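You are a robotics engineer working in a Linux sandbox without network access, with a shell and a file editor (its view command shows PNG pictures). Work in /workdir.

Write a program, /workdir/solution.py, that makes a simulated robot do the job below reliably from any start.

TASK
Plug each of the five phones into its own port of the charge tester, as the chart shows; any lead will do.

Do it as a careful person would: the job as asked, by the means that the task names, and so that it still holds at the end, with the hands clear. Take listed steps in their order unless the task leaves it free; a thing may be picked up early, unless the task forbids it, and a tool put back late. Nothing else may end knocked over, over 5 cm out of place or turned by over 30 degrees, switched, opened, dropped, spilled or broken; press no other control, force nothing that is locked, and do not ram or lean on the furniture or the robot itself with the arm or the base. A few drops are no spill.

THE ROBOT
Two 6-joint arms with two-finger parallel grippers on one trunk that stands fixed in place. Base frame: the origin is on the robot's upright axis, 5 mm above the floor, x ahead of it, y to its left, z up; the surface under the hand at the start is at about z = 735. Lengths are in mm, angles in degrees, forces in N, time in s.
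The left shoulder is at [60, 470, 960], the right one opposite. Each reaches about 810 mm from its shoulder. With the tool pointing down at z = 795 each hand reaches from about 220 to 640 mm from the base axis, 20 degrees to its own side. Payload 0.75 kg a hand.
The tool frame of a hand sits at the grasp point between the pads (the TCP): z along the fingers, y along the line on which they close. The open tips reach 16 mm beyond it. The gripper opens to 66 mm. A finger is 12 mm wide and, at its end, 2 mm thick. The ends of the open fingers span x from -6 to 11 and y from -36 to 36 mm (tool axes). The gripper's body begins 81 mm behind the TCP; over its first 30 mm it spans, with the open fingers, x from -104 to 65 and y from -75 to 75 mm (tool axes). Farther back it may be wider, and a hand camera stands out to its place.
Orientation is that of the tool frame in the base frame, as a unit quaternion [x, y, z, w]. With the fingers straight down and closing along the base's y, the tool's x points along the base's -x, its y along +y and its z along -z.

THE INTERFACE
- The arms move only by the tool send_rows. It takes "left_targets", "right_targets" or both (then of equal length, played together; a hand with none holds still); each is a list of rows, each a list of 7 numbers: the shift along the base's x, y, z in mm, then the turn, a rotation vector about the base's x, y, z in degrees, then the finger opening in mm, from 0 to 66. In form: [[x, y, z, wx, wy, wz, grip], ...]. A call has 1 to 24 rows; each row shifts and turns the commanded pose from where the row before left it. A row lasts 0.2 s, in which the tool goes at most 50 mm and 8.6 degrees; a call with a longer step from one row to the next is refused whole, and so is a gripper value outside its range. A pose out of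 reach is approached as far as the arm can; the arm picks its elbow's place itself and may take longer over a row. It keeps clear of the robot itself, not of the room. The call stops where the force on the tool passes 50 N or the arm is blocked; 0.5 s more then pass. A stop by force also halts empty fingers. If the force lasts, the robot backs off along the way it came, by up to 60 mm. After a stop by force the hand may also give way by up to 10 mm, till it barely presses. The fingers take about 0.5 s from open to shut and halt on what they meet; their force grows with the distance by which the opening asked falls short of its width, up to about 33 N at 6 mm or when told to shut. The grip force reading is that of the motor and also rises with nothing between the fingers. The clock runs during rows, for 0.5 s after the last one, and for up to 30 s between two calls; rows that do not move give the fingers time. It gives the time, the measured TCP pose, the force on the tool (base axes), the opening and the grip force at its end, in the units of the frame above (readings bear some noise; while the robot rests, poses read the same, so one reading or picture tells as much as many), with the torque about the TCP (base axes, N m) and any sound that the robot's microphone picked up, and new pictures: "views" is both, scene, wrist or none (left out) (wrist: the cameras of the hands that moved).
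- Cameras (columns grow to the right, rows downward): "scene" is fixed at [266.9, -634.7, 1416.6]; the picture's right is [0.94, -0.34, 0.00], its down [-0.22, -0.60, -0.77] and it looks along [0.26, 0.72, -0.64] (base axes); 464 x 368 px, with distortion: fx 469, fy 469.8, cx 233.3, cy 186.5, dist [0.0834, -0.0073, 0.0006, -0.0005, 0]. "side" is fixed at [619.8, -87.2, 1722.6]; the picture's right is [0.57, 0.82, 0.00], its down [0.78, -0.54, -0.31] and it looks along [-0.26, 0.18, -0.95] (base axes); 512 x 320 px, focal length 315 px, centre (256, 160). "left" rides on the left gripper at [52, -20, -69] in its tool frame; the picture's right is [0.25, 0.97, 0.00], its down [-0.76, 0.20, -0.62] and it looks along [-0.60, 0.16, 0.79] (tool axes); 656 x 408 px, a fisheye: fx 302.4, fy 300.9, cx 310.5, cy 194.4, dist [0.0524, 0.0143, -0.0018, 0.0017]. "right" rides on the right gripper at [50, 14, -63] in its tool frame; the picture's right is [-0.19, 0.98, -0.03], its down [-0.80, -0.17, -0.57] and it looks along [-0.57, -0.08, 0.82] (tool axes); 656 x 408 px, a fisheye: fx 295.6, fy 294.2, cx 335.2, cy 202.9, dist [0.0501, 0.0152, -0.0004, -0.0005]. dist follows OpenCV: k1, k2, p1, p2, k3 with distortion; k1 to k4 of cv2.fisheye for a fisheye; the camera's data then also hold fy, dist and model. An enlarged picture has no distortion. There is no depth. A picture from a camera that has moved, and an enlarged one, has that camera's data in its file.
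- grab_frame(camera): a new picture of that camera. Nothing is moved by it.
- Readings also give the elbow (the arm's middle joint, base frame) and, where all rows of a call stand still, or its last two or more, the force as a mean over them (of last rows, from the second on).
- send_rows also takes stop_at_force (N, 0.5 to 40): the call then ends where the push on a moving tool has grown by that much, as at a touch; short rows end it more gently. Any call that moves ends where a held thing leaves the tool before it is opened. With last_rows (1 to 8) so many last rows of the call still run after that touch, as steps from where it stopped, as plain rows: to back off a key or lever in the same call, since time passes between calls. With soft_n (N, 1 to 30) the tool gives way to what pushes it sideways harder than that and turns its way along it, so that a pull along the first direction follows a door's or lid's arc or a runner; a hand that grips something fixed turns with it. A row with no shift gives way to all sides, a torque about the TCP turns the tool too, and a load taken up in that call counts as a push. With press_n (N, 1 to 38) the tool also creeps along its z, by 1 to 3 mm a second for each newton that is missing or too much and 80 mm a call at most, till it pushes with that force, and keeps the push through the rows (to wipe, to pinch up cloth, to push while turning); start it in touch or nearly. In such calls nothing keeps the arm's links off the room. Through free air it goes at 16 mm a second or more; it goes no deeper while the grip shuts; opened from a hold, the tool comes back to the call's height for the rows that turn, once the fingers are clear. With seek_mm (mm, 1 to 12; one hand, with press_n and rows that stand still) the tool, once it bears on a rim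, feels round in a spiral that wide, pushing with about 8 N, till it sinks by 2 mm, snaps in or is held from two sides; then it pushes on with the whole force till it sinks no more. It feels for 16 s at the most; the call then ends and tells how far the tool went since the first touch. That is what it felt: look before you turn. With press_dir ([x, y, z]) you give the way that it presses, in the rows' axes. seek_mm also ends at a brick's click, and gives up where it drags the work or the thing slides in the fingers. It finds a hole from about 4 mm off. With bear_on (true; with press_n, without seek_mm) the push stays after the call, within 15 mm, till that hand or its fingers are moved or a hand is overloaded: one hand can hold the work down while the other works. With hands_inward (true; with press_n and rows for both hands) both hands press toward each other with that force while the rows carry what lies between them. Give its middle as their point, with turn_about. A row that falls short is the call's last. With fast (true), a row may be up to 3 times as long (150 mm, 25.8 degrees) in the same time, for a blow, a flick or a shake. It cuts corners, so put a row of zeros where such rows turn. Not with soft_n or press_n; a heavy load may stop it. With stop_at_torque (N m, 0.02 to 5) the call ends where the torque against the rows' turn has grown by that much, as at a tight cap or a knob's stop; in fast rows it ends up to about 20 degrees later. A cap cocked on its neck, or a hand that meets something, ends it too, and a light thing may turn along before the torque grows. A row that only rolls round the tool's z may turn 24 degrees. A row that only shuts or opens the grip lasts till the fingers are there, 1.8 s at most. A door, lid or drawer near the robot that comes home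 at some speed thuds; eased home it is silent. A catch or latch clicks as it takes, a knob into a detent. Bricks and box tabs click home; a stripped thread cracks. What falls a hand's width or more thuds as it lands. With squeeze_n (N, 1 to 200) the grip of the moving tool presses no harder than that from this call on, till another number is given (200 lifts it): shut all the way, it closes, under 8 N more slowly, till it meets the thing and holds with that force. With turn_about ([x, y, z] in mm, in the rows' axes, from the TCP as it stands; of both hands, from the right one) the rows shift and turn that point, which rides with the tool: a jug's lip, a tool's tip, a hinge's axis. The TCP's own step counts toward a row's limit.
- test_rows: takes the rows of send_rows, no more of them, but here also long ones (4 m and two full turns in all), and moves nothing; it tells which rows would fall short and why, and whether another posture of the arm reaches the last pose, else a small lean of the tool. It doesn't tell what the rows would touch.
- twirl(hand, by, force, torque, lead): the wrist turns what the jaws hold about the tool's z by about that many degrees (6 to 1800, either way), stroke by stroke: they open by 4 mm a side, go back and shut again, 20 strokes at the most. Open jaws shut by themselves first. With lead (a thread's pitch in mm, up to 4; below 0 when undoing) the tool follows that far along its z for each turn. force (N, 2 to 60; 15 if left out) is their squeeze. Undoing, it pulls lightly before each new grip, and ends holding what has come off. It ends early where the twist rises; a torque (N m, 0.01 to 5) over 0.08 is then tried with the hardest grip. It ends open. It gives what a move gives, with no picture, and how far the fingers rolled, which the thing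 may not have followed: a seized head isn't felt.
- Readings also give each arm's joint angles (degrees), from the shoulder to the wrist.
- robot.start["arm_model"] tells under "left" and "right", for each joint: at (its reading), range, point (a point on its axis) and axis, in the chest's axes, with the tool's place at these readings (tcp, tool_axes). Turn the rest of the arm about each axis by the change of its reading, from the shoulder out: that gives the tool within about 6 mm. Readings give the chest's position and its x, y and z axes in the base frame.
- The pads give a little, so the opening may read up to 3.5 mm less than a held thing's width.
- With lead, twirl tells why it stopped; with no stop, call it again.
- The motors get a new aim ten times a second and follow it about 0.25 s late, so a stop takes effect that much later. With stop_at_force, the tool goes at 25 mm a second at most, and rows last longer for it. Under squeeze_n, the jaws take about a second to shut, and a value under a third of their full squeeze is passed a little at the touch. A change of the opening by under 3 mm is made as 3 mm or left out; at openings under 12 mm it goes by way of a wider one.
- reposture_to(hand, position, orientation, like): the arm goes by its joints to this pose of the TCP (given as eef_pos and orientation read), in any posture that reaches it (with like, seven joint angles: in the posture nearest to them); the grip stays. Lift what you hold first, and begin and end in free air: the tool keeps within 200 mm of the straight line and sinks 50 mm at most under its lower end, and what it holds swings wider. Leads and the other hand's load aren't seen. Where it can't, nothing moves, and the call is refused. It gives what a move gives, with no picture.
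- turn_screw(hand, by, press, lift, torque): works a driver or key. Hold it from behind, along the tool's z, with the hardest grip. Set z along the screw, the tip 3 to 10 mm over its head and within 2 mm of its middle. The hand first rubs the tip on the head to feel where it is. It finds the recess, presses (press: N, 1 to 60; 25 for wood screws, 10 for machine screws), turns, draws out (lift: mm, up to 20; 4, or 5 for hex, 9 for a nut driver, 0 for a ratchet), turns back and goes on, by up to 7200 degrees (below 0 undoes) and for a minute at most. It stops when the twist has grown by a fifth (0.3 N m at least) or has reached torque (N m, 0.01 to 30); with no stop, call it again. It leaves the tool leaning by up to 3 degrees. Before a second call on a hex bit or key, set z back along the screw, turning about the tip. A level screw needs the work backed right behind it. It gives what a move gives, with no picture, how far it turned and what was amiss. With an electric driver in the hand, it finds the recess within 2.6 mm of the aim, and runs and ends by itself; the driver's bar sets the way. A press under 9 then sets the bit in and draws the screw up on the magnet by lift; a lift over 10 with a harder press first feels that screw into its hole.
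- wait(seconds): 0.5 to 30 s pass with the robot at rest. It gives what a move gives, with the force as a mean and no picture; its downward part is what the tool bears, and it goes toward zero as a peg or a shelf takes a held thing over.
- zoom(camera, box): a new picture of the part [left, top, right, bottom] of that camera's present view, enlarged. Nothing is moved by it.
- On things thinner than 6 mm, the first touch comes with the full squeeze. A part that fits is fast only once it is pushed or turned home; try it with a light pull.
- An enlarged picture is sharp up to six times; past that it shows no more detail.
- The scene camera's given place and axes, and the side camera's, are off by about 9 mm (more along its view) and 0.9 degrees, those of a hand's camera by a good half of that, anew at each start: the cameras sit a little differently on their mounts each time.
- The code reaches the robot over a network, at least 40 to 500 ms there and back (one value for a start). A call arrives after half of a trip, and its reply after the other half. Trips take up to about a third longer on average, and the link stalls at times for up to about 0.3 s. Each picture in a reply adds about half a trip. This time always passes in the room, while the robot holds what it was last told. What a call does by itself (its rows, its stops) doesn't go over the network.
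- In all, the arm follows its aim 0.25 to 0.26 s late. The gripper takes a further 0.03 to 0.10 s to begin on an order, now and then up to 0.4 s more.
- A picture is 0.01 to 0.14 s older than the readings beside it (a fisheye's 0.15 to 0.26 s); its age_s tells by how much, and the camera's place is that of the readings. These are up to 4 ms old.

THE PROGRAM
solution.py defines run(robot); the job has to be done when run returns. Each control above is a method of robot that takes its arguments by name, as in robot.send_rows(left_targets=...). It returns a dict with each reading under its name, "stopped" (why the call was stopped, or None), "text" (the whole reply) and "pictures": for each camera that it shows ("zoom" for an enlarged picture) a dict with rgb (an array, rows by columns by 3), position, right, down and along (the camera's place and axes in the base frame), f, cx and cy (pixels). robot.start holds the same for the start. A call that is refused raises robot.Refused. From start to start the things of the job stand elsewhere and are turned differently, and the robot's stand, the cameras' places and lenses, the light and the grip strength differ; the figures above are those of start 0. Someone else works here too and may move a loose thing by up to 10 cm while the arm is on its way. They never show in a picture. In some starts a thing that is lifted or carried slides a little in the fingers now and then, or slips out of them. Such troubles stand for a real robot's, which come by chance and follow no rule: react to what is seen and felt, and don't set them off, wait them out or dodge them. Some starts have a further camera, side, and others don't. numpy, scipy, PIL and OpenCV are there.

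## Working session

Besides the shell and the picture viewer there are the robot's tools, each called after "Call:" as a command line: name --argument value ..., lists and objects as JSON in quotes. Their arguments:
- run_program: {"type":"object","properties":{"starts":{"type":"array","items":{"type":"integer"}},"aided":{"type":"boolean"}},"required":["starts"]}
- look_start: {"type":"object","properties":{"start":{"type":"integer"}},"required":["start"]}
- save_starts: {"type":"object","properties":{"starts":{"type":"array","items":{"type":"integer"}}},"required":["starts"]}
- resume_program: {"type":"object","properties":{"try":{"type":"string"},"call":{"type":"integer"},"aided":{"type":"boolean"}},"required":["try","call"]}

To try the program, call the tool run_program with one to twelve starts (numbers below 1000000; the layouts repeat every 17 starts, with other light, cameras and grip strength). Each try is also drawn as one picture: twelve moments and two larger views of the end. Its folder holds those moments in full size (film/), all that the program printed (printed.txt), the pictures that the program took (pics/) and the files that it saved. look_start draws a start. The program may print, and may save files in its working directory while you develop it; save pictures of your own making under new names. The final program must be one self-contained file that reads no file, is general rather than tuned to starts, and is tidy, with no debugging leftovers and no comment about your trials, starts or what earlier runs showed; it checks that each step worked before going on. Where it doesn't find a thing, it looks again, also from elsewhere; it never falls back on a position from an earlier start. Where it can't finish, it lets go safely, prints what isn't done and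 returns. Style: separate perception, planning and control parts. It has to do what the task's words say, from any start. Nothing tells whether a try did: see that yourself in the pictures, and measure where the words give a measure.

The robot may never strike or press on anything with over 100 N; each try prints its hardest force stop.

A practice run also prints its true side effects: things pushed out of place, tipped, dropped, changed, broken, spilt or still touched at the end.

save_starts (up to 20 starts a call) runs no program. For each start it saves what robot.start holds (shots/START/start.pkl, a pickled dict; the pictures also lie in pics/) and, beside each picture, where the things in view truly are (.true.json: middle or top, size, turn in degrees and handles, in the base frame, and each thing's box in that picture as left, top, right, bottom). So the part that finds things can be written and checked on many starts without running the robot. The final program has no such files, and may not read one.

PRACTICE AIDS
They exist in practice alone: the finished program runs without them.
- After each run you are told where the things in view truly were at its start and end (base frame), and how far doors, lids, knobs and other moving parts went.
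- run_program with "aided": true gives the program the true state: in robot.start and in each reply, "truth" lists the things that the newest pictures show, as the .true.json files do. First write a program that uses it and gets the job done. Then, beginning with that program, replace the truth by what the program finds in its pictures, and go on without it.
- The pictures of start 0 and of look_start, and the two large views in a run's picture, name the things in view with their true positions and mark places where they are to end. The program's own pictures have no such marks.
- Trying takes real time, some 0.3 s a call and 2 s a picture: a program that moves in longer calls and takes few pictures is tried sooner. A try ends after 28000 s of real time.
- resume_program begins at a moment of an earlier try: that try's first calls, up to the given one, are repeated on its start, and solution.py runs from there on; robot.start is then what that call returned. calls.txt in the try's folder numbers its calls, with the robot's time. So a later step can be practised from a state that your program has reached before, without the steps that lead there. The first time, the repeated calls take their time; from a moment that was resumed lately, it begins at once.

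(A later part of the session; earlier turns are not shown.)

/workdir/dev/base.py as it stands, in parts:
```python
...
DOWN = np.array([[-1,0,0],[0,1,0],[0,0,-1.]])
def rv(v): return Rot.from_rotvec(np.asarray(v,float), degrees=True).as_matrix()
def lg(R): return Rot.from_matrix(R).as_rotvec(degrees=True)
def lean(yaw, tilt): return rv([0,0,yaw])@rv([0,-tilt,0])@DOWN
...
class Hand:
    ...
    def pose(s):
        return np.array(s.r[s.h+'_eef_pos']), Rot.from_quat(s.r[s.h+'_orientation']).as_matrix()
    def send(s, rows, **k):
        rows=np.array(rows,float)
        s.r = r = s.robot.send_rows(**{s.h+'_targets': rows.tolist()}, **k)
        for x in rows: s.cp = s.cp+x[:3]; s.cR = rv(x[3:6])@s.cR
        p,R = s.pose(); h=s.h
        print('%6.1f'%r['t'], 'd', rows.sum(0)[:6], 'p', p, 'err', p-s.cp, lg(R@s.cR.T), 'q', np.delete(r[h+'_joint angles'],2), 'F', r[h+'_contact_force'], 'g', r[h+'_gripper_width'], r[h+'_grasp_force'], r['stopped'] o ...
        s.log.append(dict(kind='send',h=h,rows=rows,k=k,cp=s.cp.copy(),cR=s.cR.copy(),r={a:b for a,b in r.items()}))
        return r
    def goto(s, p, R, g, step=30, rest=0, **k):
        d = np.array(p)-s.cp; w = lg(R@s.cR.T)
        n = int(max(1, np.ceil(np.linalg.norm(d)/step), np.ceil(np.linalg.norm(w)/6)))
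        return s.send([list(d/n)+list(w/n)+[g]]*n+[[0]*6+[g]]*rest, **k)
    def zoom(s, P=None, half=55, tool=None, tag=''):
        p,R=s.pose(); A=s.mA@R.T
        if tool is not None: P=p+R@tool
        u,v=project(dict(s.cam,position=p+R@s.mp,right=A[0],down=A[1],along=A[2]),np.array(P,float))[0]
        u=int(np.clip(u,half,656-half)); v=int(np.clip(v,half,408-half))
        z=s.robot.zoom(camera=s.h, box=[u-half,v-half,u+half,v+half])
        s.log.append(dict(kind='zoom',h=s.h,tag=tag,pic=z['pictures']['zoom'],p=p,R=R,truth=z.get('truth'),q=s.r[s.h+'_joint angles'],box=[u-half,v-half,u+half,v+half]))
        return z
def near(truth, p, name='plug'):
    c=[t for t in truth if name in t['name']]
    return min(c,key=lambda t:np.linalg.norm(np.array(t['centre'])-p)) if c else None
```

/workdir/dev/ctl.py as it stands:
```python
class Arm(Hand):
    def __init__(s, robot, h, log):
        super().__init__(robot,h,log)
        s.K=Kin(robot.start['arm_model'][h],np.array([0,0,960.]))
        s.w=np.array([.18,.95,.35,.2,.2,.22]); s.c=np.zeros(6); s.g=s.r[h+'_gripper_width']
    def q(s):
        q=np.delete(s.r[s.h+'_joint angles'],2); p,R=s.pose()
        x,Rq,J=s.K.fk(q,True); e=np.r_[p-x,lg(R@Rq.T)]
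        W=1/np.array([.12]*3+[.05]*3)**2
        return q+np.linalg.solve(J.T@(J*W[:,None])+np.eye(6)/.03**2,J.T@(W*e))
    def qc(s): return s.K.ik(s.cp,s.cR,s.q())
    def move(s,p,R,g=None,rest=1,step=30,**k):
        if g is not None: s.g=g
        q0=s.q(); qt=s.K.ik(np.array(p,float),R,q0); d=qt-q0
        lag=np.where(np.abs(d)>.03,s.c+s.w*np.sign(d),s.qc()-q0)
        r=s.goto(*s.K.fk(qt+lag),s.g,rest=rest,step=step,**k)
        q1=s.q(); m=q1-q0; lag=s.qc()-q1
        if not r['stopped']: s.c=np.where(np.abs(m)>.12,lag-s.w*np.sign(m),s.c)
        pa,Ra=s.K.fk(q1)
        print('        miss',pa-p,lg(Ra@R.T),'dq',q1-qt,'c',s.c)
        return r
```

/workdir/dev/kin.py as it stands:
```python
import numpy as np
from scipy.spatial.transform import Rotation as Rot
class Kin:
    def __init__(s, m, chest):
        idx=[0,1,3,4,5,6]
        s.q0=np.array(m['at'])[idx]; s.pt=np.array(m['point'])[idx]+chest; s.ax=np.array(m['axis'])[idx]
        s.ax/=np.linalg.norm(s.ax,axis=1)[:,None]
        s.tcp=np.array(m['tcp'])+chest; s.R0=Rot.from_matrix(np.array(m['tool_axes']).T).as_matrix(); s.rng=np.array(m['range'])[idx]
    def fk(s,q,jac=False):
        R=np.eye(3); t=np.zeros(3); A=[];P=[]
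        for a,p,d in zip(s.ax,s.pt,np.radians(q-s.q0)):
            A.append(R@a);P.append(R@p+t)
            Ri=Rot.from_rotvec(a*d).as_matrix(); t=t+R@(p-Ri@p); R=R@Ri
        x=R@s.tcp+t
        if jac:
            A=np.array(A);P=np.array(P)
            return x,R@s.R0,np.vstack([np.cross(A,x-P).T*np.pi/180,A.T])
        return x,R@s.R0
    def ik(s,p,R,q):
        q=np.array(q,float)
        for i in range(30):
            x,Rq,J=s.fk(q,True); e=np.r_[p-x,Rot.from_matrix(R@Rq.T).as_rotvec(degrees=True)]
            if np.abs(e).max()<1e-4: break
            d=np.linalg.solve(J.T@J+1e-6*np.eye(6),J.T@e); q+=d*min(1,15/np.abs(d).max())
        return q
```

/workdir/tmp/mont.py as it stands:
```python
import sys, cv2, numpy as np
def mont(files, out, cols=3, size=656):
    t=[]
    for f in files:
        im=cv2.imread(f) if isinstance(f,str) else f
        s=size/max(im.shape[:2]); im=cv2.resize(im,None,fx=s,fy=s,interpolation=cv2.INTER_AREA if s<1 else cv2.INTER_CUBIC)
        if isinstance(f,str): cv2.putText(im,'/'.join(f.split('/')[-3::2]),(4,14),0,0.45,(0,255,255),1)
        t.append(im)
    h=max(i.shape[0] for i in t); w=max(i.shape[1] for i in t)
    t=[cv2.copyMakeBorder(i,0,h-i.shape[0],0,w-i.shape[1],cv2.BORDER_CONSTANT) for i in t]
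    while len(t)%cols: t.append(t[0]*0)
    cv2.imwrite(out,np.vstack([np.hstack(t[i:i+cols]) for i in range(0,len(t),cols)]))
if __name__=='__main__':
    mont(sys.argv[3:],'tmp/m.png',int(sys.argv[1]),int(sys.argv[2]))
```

```bash
cd /workdir; grep -v "^left_\|^chest" runs/007_start17/printed.txt | sed 's/  */ /g' | head -14 | cut -c1-200; P=runs/007_start17/pics; python3 tmp/mont.py 5 400 $(ls $P/*zoom.png | head -12) $(ls $P/*right.png | sed -n '3p;4p') $(ls $P/*left.png | sed -n '4p')
```

```text
 2.2 d [ 5.8 -219.6 64.6 0.69 -0.46 -0.34] p [ 343.4 -327.5 1041.4] err [3.4 2.5 1.4] [0.23 0.23 0. ] q [ 26.6 -7.7 102.4 0.3 85.5 26.5] F [5.1, 2.5, 0.9] g 66.0 0.0 
t: 3.0
right_eef_pos: [340.6, -330.0, 1035.9]
right_orientation: [0.0, 1.0, -0.003, -0.007]
right_contact_force: [3.1, 1.9, 3.3]
right_wrist_torque: [-0.01, 0.15, 0.0]
right_gripper_width: 66.0
right_grasp_force: 0.2
right_joint angles: [26.5, -7.8, 0.0, 103.5, 0.0, 85.3, 26.5]
right_elbow: [75.9, -462.1, 1265.1]
 3.8 d [0. 0. 0. 0. 0. 0.] p [ 340.5 -330.1 1035.5] err [ 0.5 -0.1 -4.5] [-0.34 0.8 0. ] q [ 26.5 -7.8 103.6 0. 85.2 26.5] F [3.7, 1.5, 2.4] g 66.0 0.1 
 5.5 d [ 34.4 152.3 -26.2 -0.57 -0.69 0.23] p [ 340.5 327.5 1039. ] err [ 0.5 -2.5 -1. ] [0.23 0.69 0.11] q [ 26.9 -7.8 102.9 0.1 85.7 26.9] F [5.5, -3.0, 2.3] g 66.0 0.0 
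t: 6.3
right_eef_pos: [340.5, -330.1, 1035.4]
```

View /workdir/tmp/m.png

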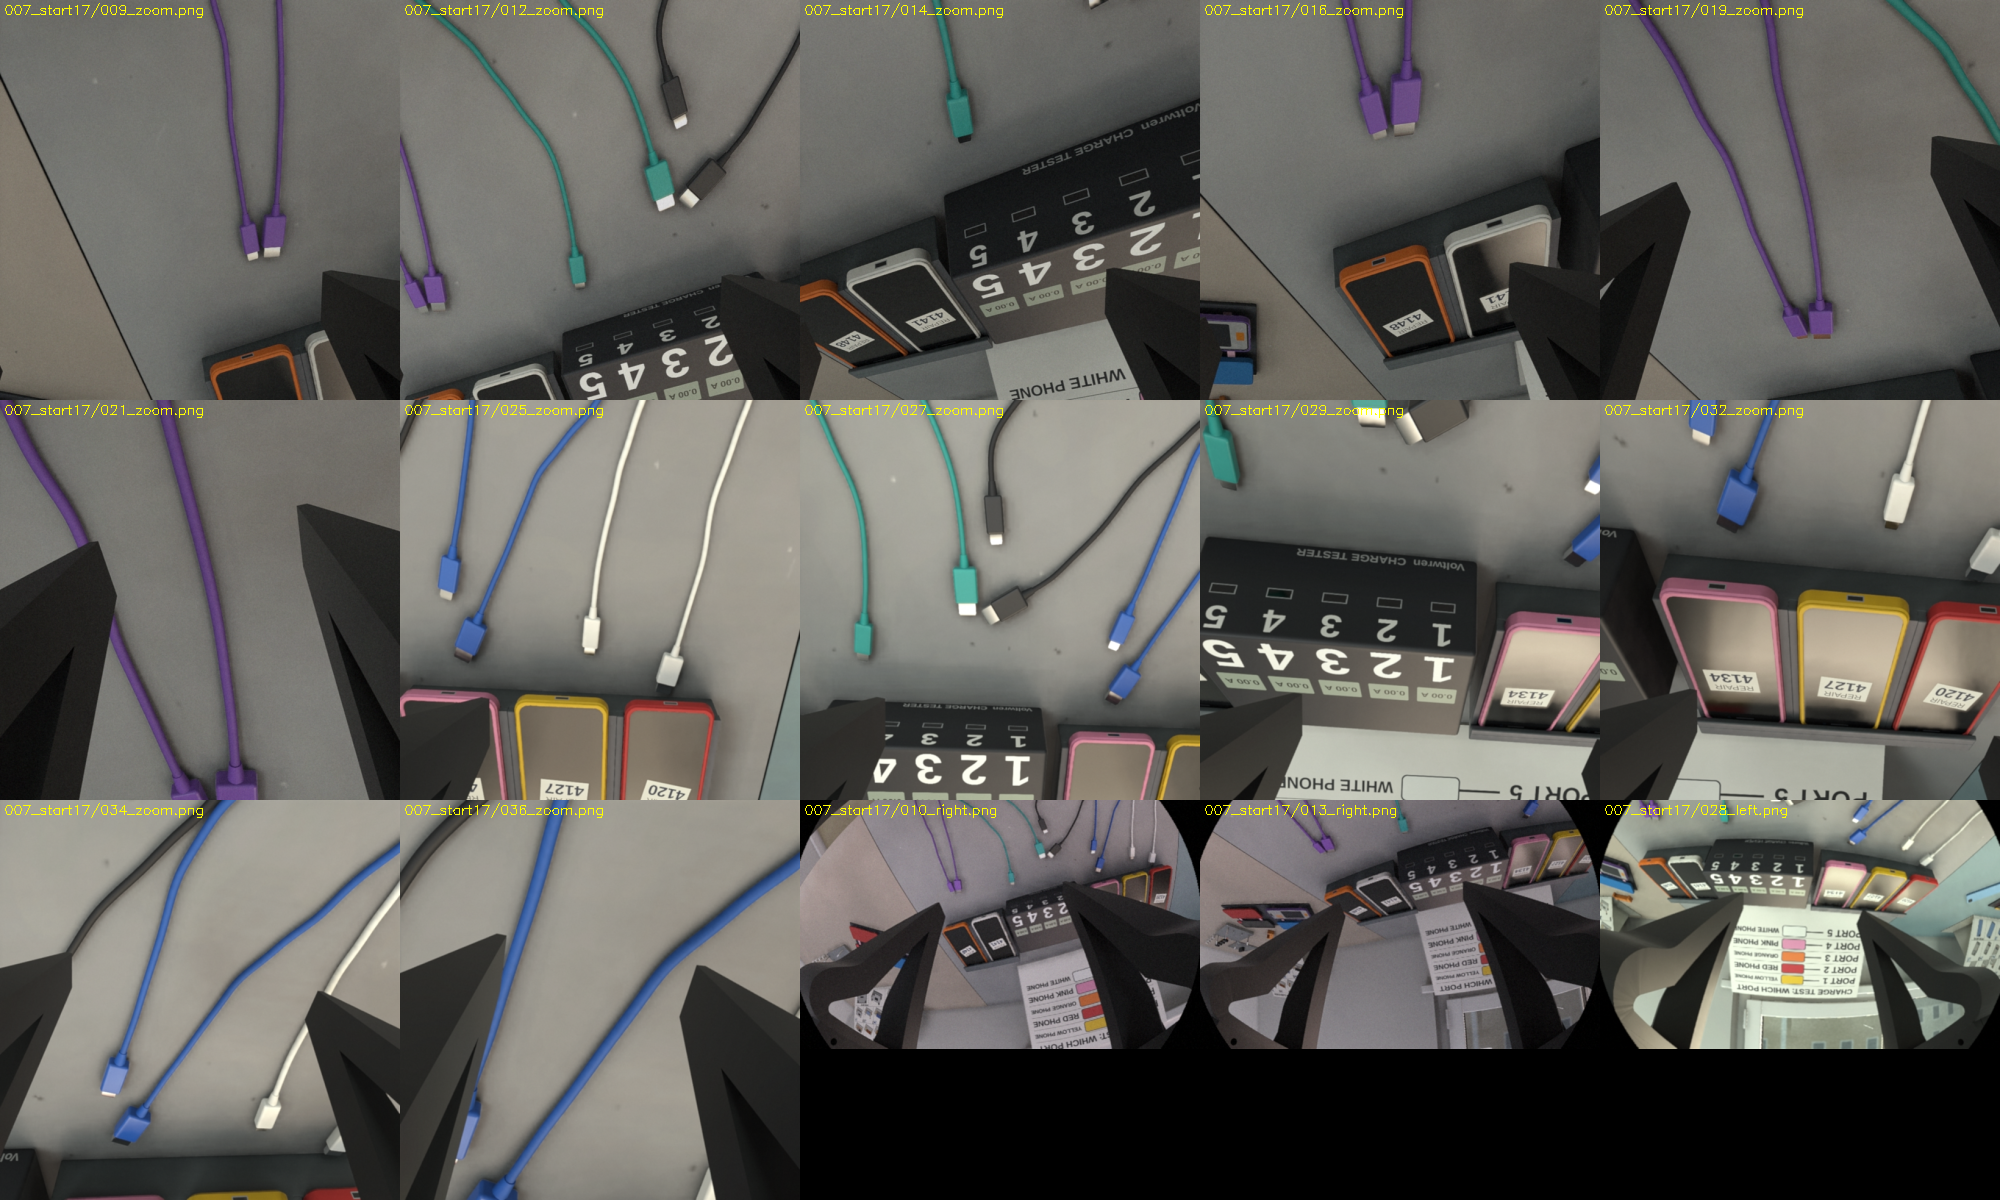

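```bash
cd /workdir && A=""; for s in 22 25 28 31; do F=($(ls runs/007_start$s/pics/*zoom.png)); A="$A ${F[1]} ${F[2]} ${F[6]} ${F[8]} ${F[9]}"; done; python3 tmp/mont.py 5 380 $A
```

```text
(no output)
```

View /workdir/tmp/m.png

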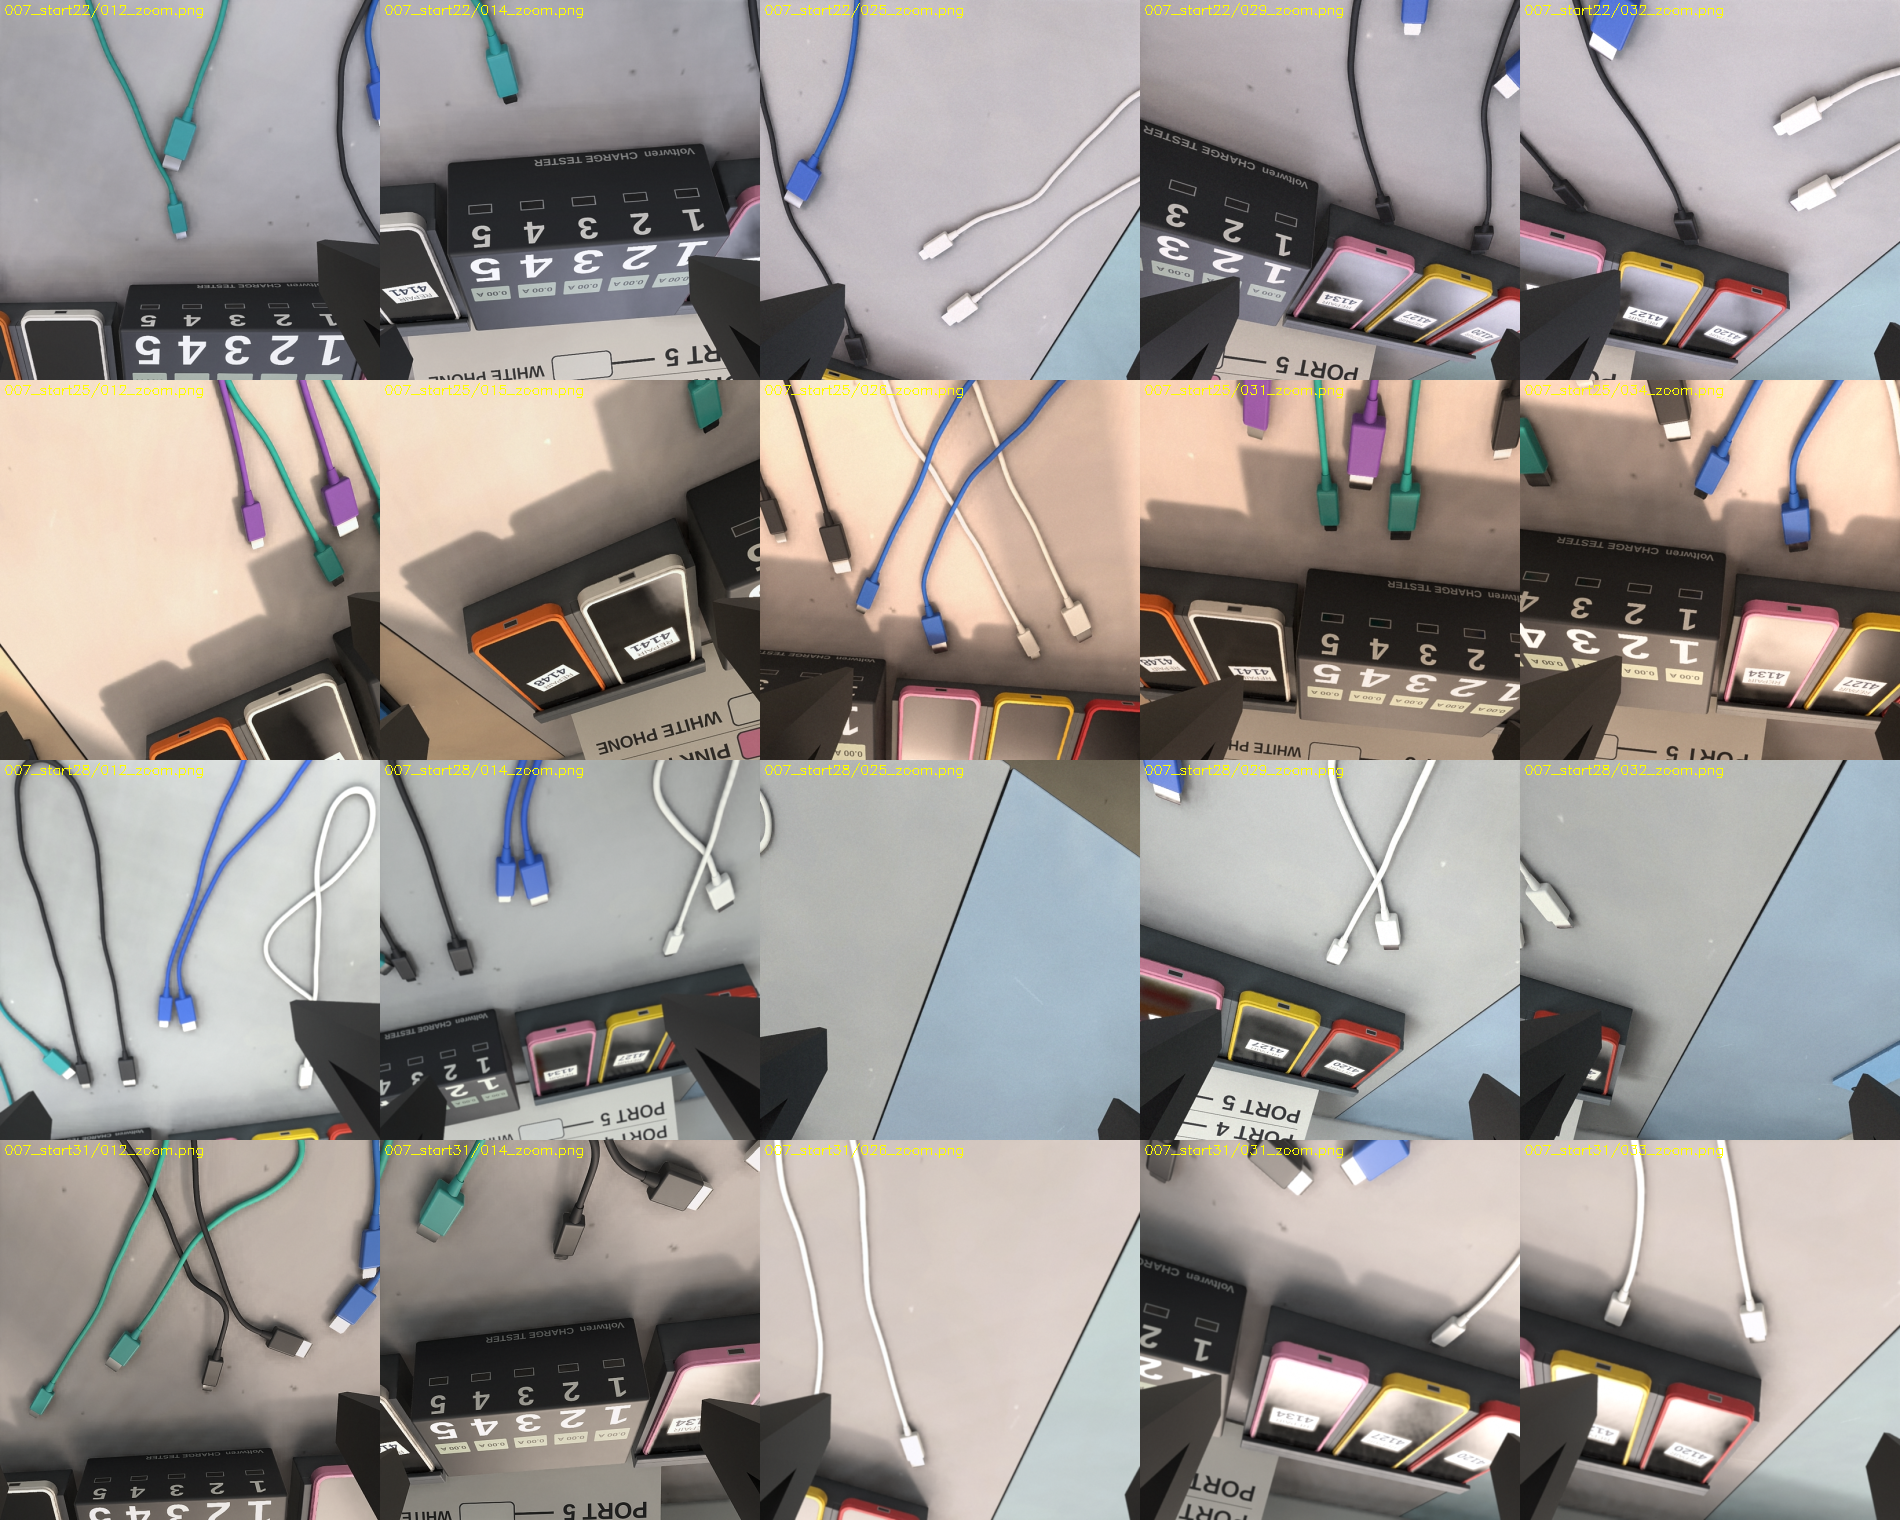

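```bash
cd /workdir && cat > dev/ctl.py <<'EOF'
GIVE=np.degrees(1/np.array([43,265,227,78,37,10.4]))
class Arm(Hand):
    def __init__(s, robot, h, log):
        super().__init__(robot,h,log)
        s.K=Kin(robot.start['arm_model'][h],np.array([0,0,960.]))
        s.g=s.r[h+'_gripper_width']; s.up=np.zeros(6); s.dn=np.zeros(6); s.tip=np.array([0,0,16.])
    def sync(s,p):
        s.goto(p,DOWN,66)
        s.r=s.robot.reposture_to(hand=s.h,position=list(map(float,p)),orientation=[0,1,0,0]); s.cp=np.array(p,float); s.cR=DOWN
    def q(s):
        q=np.delete(s.r[s.h+'_joint angles'],2); p,R=s.pose()
        x,Rq,J=s.K.fk(q,True); e=np.r_[p-x,lg(R@Rq.T)]
        W=1/np.array([.12]*3+[.05]*3)**2
        return q+np.linalg.solve(J.T@(J*W[:,None])+np.eye(6)/.03**2,J.T@(W*e))
    def tippos(s):
        p,R=s.K.fk(s.q()); return p+R@s.tip
    def qc(s): return s.K.ik(s.cp,s.cR,s.q())
    def band(s,q):
        x,R,J=s.K.fk(q,True); tau=-(J[2]*180/np.pi+np.cross(J[3:].T,-R[:,2]*120)[:,2])/100
        return tau*np.array([0,-.21,-.2,-.45,0,0]), np.array([.13,.2,.48,.23,.25,.22])+np.abs(tau)*[0,.13,0,0,0,0]
    def gotoq(s,qc,n=None,rest=1,step=30,**k):
        q0=s.qc(); p1,R1=s.K.fk(qc)
        n=n or int(max(1,np.ceil(np.linalg.norm(p1-s.cp)/step),np.ceil(np.linalg.norm(lg(R1@s.cR.T))/6)))
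        rows=[];p,R=s.cp,s.cR
        for i in range(1,n+1):
            p2,R2=s.K.fk(q0+(qc-q0)*i/n); rows.append([*(p2-p),*lg(R2@R.T),s.g]); p,R=p2,R2
        return s.send(rows+[[0]*6+[s.g]]*rest,**k)
    def move(s,p,R,g=None,rest=1,step=30,**k):
        if g is not None: s.g=g
        p=np.array(p,float)
        q0=s.q(); qt=s.K.ik(p,R,q0); d=qt-q0; c,w=s.band(qt)
        far=np.abs(d).max()>6
        if far: s.up*=.3; s.dn*=.3
        lag=np.where(np.abs(d)>.03,c+np.where(d>0,w+s.up,-w+s.dn),s.qc()-q0)
        r=s.goto(*s.K.fk(qt+lag),s.g,rest=rest,step=step,**k) if far else s.gotoq(qt+lag,rest=rest,step=step,**k)
        q1=s.q(); m=q1-q0; lag=s.qc()-q1
        if not r['stopped'] and k.get('learn',1):
            s.up+=np.where(m>.08,.6*(lag-c-w-s.up),0); s.dn+=np.where(m<-.08,.6*(lag-c+w-s.dn),0)
        pa,Ra=s.K.fk(q1)
        print('        miss',pa-p,lg(Ra@R.T),'dq',q1-qt)
        return r
    def force_lag(s,F):
        x,R,J=s.K.fk(s.q(),True); Jt=J[:3]*180/np.pi+np.cross(J[3:].T,R@s.tip).T
        return GIVE*(Jt.T@F)/1000
def run(robot):
    log=[]
    try: body(robot,log)
    finally: pickle.dump((robot.start,log),open('log.pkl','wb'))
    print(' '*3000)
EOF
cat > dev/e7.py <<'EOF'
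def body(robot,log):
    H=Arm(robot,'left',log); O=Arm(robot,'right',log)
    O.sync([340,-330,1040]); H.sync([370,200,1030])
    R=lean(-18,35); a=rv([0,0,-18])[:,0]; P=np.array([450,151,739.])
    p=P-a*8
    H.move(p+[0,0,120],R,32)
    H.move(p+[0,0,50],R)
    H.move(p+[0,0,26],R); H.zoom(P,100)
    for i in range(8):
        z0=H.pose()[0][2]; H.send([[0,0,-3,0,0,0,32],[0]*6+[32]])
        if z0-H.pose()[0][2]<.7: break
    H.zoom(P,100)
    H.g=0; H.send([[0]*6+[0]]*4)
    H.move(p+[0,0,60],R,step=15)
    z=H.zoom(tool=[0,0,12],half=80); t=near(z['truth'],H.pose()[0]); print('T',t)
    pa,Ra=H.K.fk(H.q()); Y=rv([0,0,t['yaw']+90])
    H.tip=Ra.T@(t['centre']+Y[:,0]*20.5-pa); R=rv([0,0,8])@Y.T@Ra
    G=rv([0,0,8]); S=np.array([499.7,69.6,775])
    def to(v,**k): return H.move(S+G@v-R@H.tip,R,**k)
    def where(tag,pic=False):
        s='W %s %s'%(tag,G.T@(H.tippos()-S))+' rot %s'%(G.T@lg(H.K.fk(H.q())[1]@R.T))+' F %s'%(G.T@H.r['left_contact_force'])+(' SNAP' if 'heard' in H.r['text'] else '')
        if pic:
            z=H.zoom(tool=[0,0,12],half=80); t=near(z['truth'],H.pose()[0]); s+=' true %s yaw %s tilt %s'%(G.T@(t['centre']-S)+[20.5,0,0],t['yaw']+82,t['tilt'])
        print(s)
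    to([-40,0,0],step=15); where('far',1)
    z=H.zoom(tool=[0,0,12],half=80); t=near(z['truth'],H.pose()[0])
    pa,Ra=H.K.fk(H.q()); Y=rv([0,0,t['yaw']+90])
    H.tip=Ra.T@(t['centre']+Y[:,0]*20.5-pa); R=rv([0,0,8])@Y.T@Ra
    for x in (-25,-15,-8,-4):
        to([x,0,0],step=4); where('app',1)
    for x in (-2,0,2,4):
        q0=H.q(); dq=H.K.ik(H.K.fk(q0)[0]+G[:,0]*2,H.K.fk(q0)[1],q0)-q0
        H.gotoq(H.qc()+dq); where('adv',1)
    for f in (2,4,6):
        H.gotoq(H.qc()+H.force_lag(G[:,0]*2),step=4); where('F%d'%f,1)
EOF
cat dev/base.py dev/kin.py dev/ctl.py dev/e7.py > solution.py
```

```text
(no output)
```

Call:
run_program --starts '[0]' --aided true

```text
start 0: the program ran to its end; ended at 36 s after 42 calls; force stops 0; side effects: ch blue lead a is still touched; picture: runs/008_start0/film.png
truly, at the start (base frame, mm): white charging lead middle [319.0, 278.0, 737.0]; wide lead plug middle [456.0, 302.0, 739.0], turned -94.0 degrees; slim lead plug middle [438.0, 236.0, 739.0], turned -87.0 degrees; blue charging lead middle [314.0, 186.0, 737.0]; wide lead plug middle [450.0, 151.0, 739.0], turned -108.0 degrees; slim lead plug middle [419.0, 131.0, 739.0], turned -105.0 degrees; black charging lead middle [287.0, 105.0, 737.0]; wide lead plug middle [417.0, 48.0, 739.0], turned -138.0 degrees; slim lead plug middle [363.0, 27.0, 739.0], turned -78.0 degrees; teal charging lead middle [319.0, -62.0, 737.0]; wide lead plug middle [411.0, 17.0, 739.0], turned -76.0 degrees; slim lead plug middle [461.0, -53.0, 739.0], turned -90.0 degrees; purple charging lead middle [324.0, -180.0, 737.0]; wide lead plug middle [453.0, -175.0, 739.0], turned -100.0 degrees; slim lead plug middle [453.0, -193.0, 739.0], turned -86.0 degrees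; cased phone middle [550.0, 232.0, 775.0], turned -82.0 degrees
truly, at the end (base frame, mm): white charging lead middle [319.0, 278.0, 737.0]; wide lead plug middle [456.0, 302.0, 739.0], turned -94.0 degrees; slim lead plug middle [438.0, 236.0, 739.0], turned -87.0 degrees; blue charging lead middle [358.0, 123.0, 746.0]; wide lead plug middle [481.0, 65.0, 776.0], turned -82.0 degrees; slim lead plug middle [457.0, 107.0, 739.0], turned -95.0 degrees; black charging lead middle [285.0, 102.0, 737.0]; wide lead plug middle [416.0, 47.0, 739.0], turned -134.0 degrees; slim lead plug middle [363.0, 26.0, 739.0], turned -80.0 degrees; teal charging lead middle [319.0, -62.0, 737.0]; wide lead plug middle [411.0, 17.0, 739.0], turned -76.0 degrees; slim lead plug middle [461.0, -53.0, 739.0], turned -90.0 degrees; purple charging lead middle [324.0, -180.0, 737.0]; wide lead plug middle [453.0, -175.0, 739.0], turned -100.0 degrees; slim lead plug middle [453.0, -193.0, 739.0], turned -86.0 degrees; cased phone middle [560.0, 152.0, 775.0], turned -82.0 degrees
```

```bash
cd /workdir && d=$(ls -d runs/* | tail -1); grep "^W\|^T\|miss" $d/printed.txt | sed 's/  */ /g'; F=($(ls $d/pics/*zoom.png)); python3 tmp/mont.py 5 380 ${F[1]} ${F[2]} ${F[3]} ${F[5]} ${F[6]} ${F[7]} ${F[8]} ${F[10]} ${F[12]} ${F[15]}
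```

```text
 miss [ 1.23 0.18 -0.55] [-0. 0.1 0.01] dq [-0.17 0.18 -0.21 0.4 -0.04 -0.49]
 miss [ 0.33 -0.84 -0.43] [-0.06 -0.16 0.09] dq [ 0.1 0.17 -0.12 -0.72 0.08 0.86]
 miss [ 0.77 -1.89 -0.29] [-0.3 0.09 -0.08] dq [-0.02 0.2 -0.35 0.3 -0.28 -0.23]
 miss [ 0.92 0.03 -1.07] [ 0.1 0.37 -0.31] dq [-0.26 0.2 -0.32 1.73 -0.24 -2.14]
T {'name': 'wide lead plug', 'centre': [448.0, 153.0, 782.0], 'size': [16.0, 9.0, 41.0], 'yaw': -107.0, 'tilt': 91, 'foot_top_z': [777.0, 787.0]}
 miss [-0.7 0.04 -1.03] [ 0.03 -0.2 -0.05] dq [ 0.12 0.05 0.23 -0.45 -0.14 0.5 ]
W far [-40.63 0.12 -0.94] rot [ 0.01 -0.2 -0.05] F [-3.38 7.54 1.9 ] true [-38.69 0.64 -2. ] yaw 0.0 tilt 96
 miss [ 1.42 -0.82 0.14] [-0.05 -0.08 0.31] dq [-0.04 0.3 -0.61 0.1 0.34 0.03]
W app [-23.7 -0.88 0.17] rot [-0.06 -0.07 0.31] F [-3.24 7.12 1.4 ] true [-23.83 -1.44 1. ] yaw 0.0 tilt 96
 miss [-0.63 0.69 -0.16] [-0.13 0.06 0.3 ] dq [ 0.01 -0.1 0.21 0.03 -0.01 0.35]
W app [-15.56 0.88 -0.2 ] rot [-0.12 0.08 0.3 ] F [-4.03 7.94 2.1 ] true [-15.49 0.41 0. ] yaw 0.0 tilt 96
 miss [0.58 0.06 0.17] [-0.05 0.06 0.02] dq [-0.08 0.02 -0.11 0.14 -0. -0.17]
W app [-7.43 -0.03 0.14] rot [-0.04 0.06 0.02] F [-3.19 5.3 1.9 ] true [-7.57 -0.7 1. ] yaw 0.0 tilt 96
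 miss [0. 0.42 0.69] [ 0.06 0.03 -0.13] dq [-0.04 -0.15 0.14 0.05 -0.03 -0.21]
W app [-3.95 0.37 0.68] rot [ 0.06 0.03 -0.13] F [-4.41 7.39 3.1 ] true [-4.46 -0.13 1. ] yaw -1.0 tilt 96
W adv [-3. -1.39 0.68] rot [ 0.03 0. -0.33] F [-4.32 8.08 2. ] true [-3.61 -1.26 1. ] yaw -1.0 tilt 96
W adv [-1.44 -1.6 0.73] rot [-0.03 0.05 -0.32] F [-4.95 7.16 2.3 ] true [-1.63 -1.54 1. ] yaw -1.0 tilt 96
W adv [-1.02 -1.85 0.62] rot [-0.05 0.22 -0.25] F [-8.07 11.54 5.3 ] true [-1.63 -1.54 1. ] yaw -1.0 tilt 91
W adv [-1. -1.82 0.52] rot [ 0.02 0.3 -0.14] F [-9.87 13.1 6. ] true [-1.63 -1.54 1. ] yaw 0.0 tilt 91
W F2 [ 0.06 -1.67 0.47] rot [ 0.01 0.32 -0.02] F [-11.41 11.5 5.7 ] true [-0.64 -1.67 1. ] yaw 0.0 tilt 91
W F4 [ 1.49 -1.17 0.42] rot [-0.22 0.32 0.26] F [-9.59 2.86 2.6 ] true [ 0.35 -1.81 1. ] yaw 0.0 tilt 91
W F6 [ 2.31 -1. 0.36] rot [-0.36 0.33 0.3 ] F [-12.12 4.33 2.9 ] true [ 1.34 -1.95 1. ] yaw 0.0 tilt 91
```

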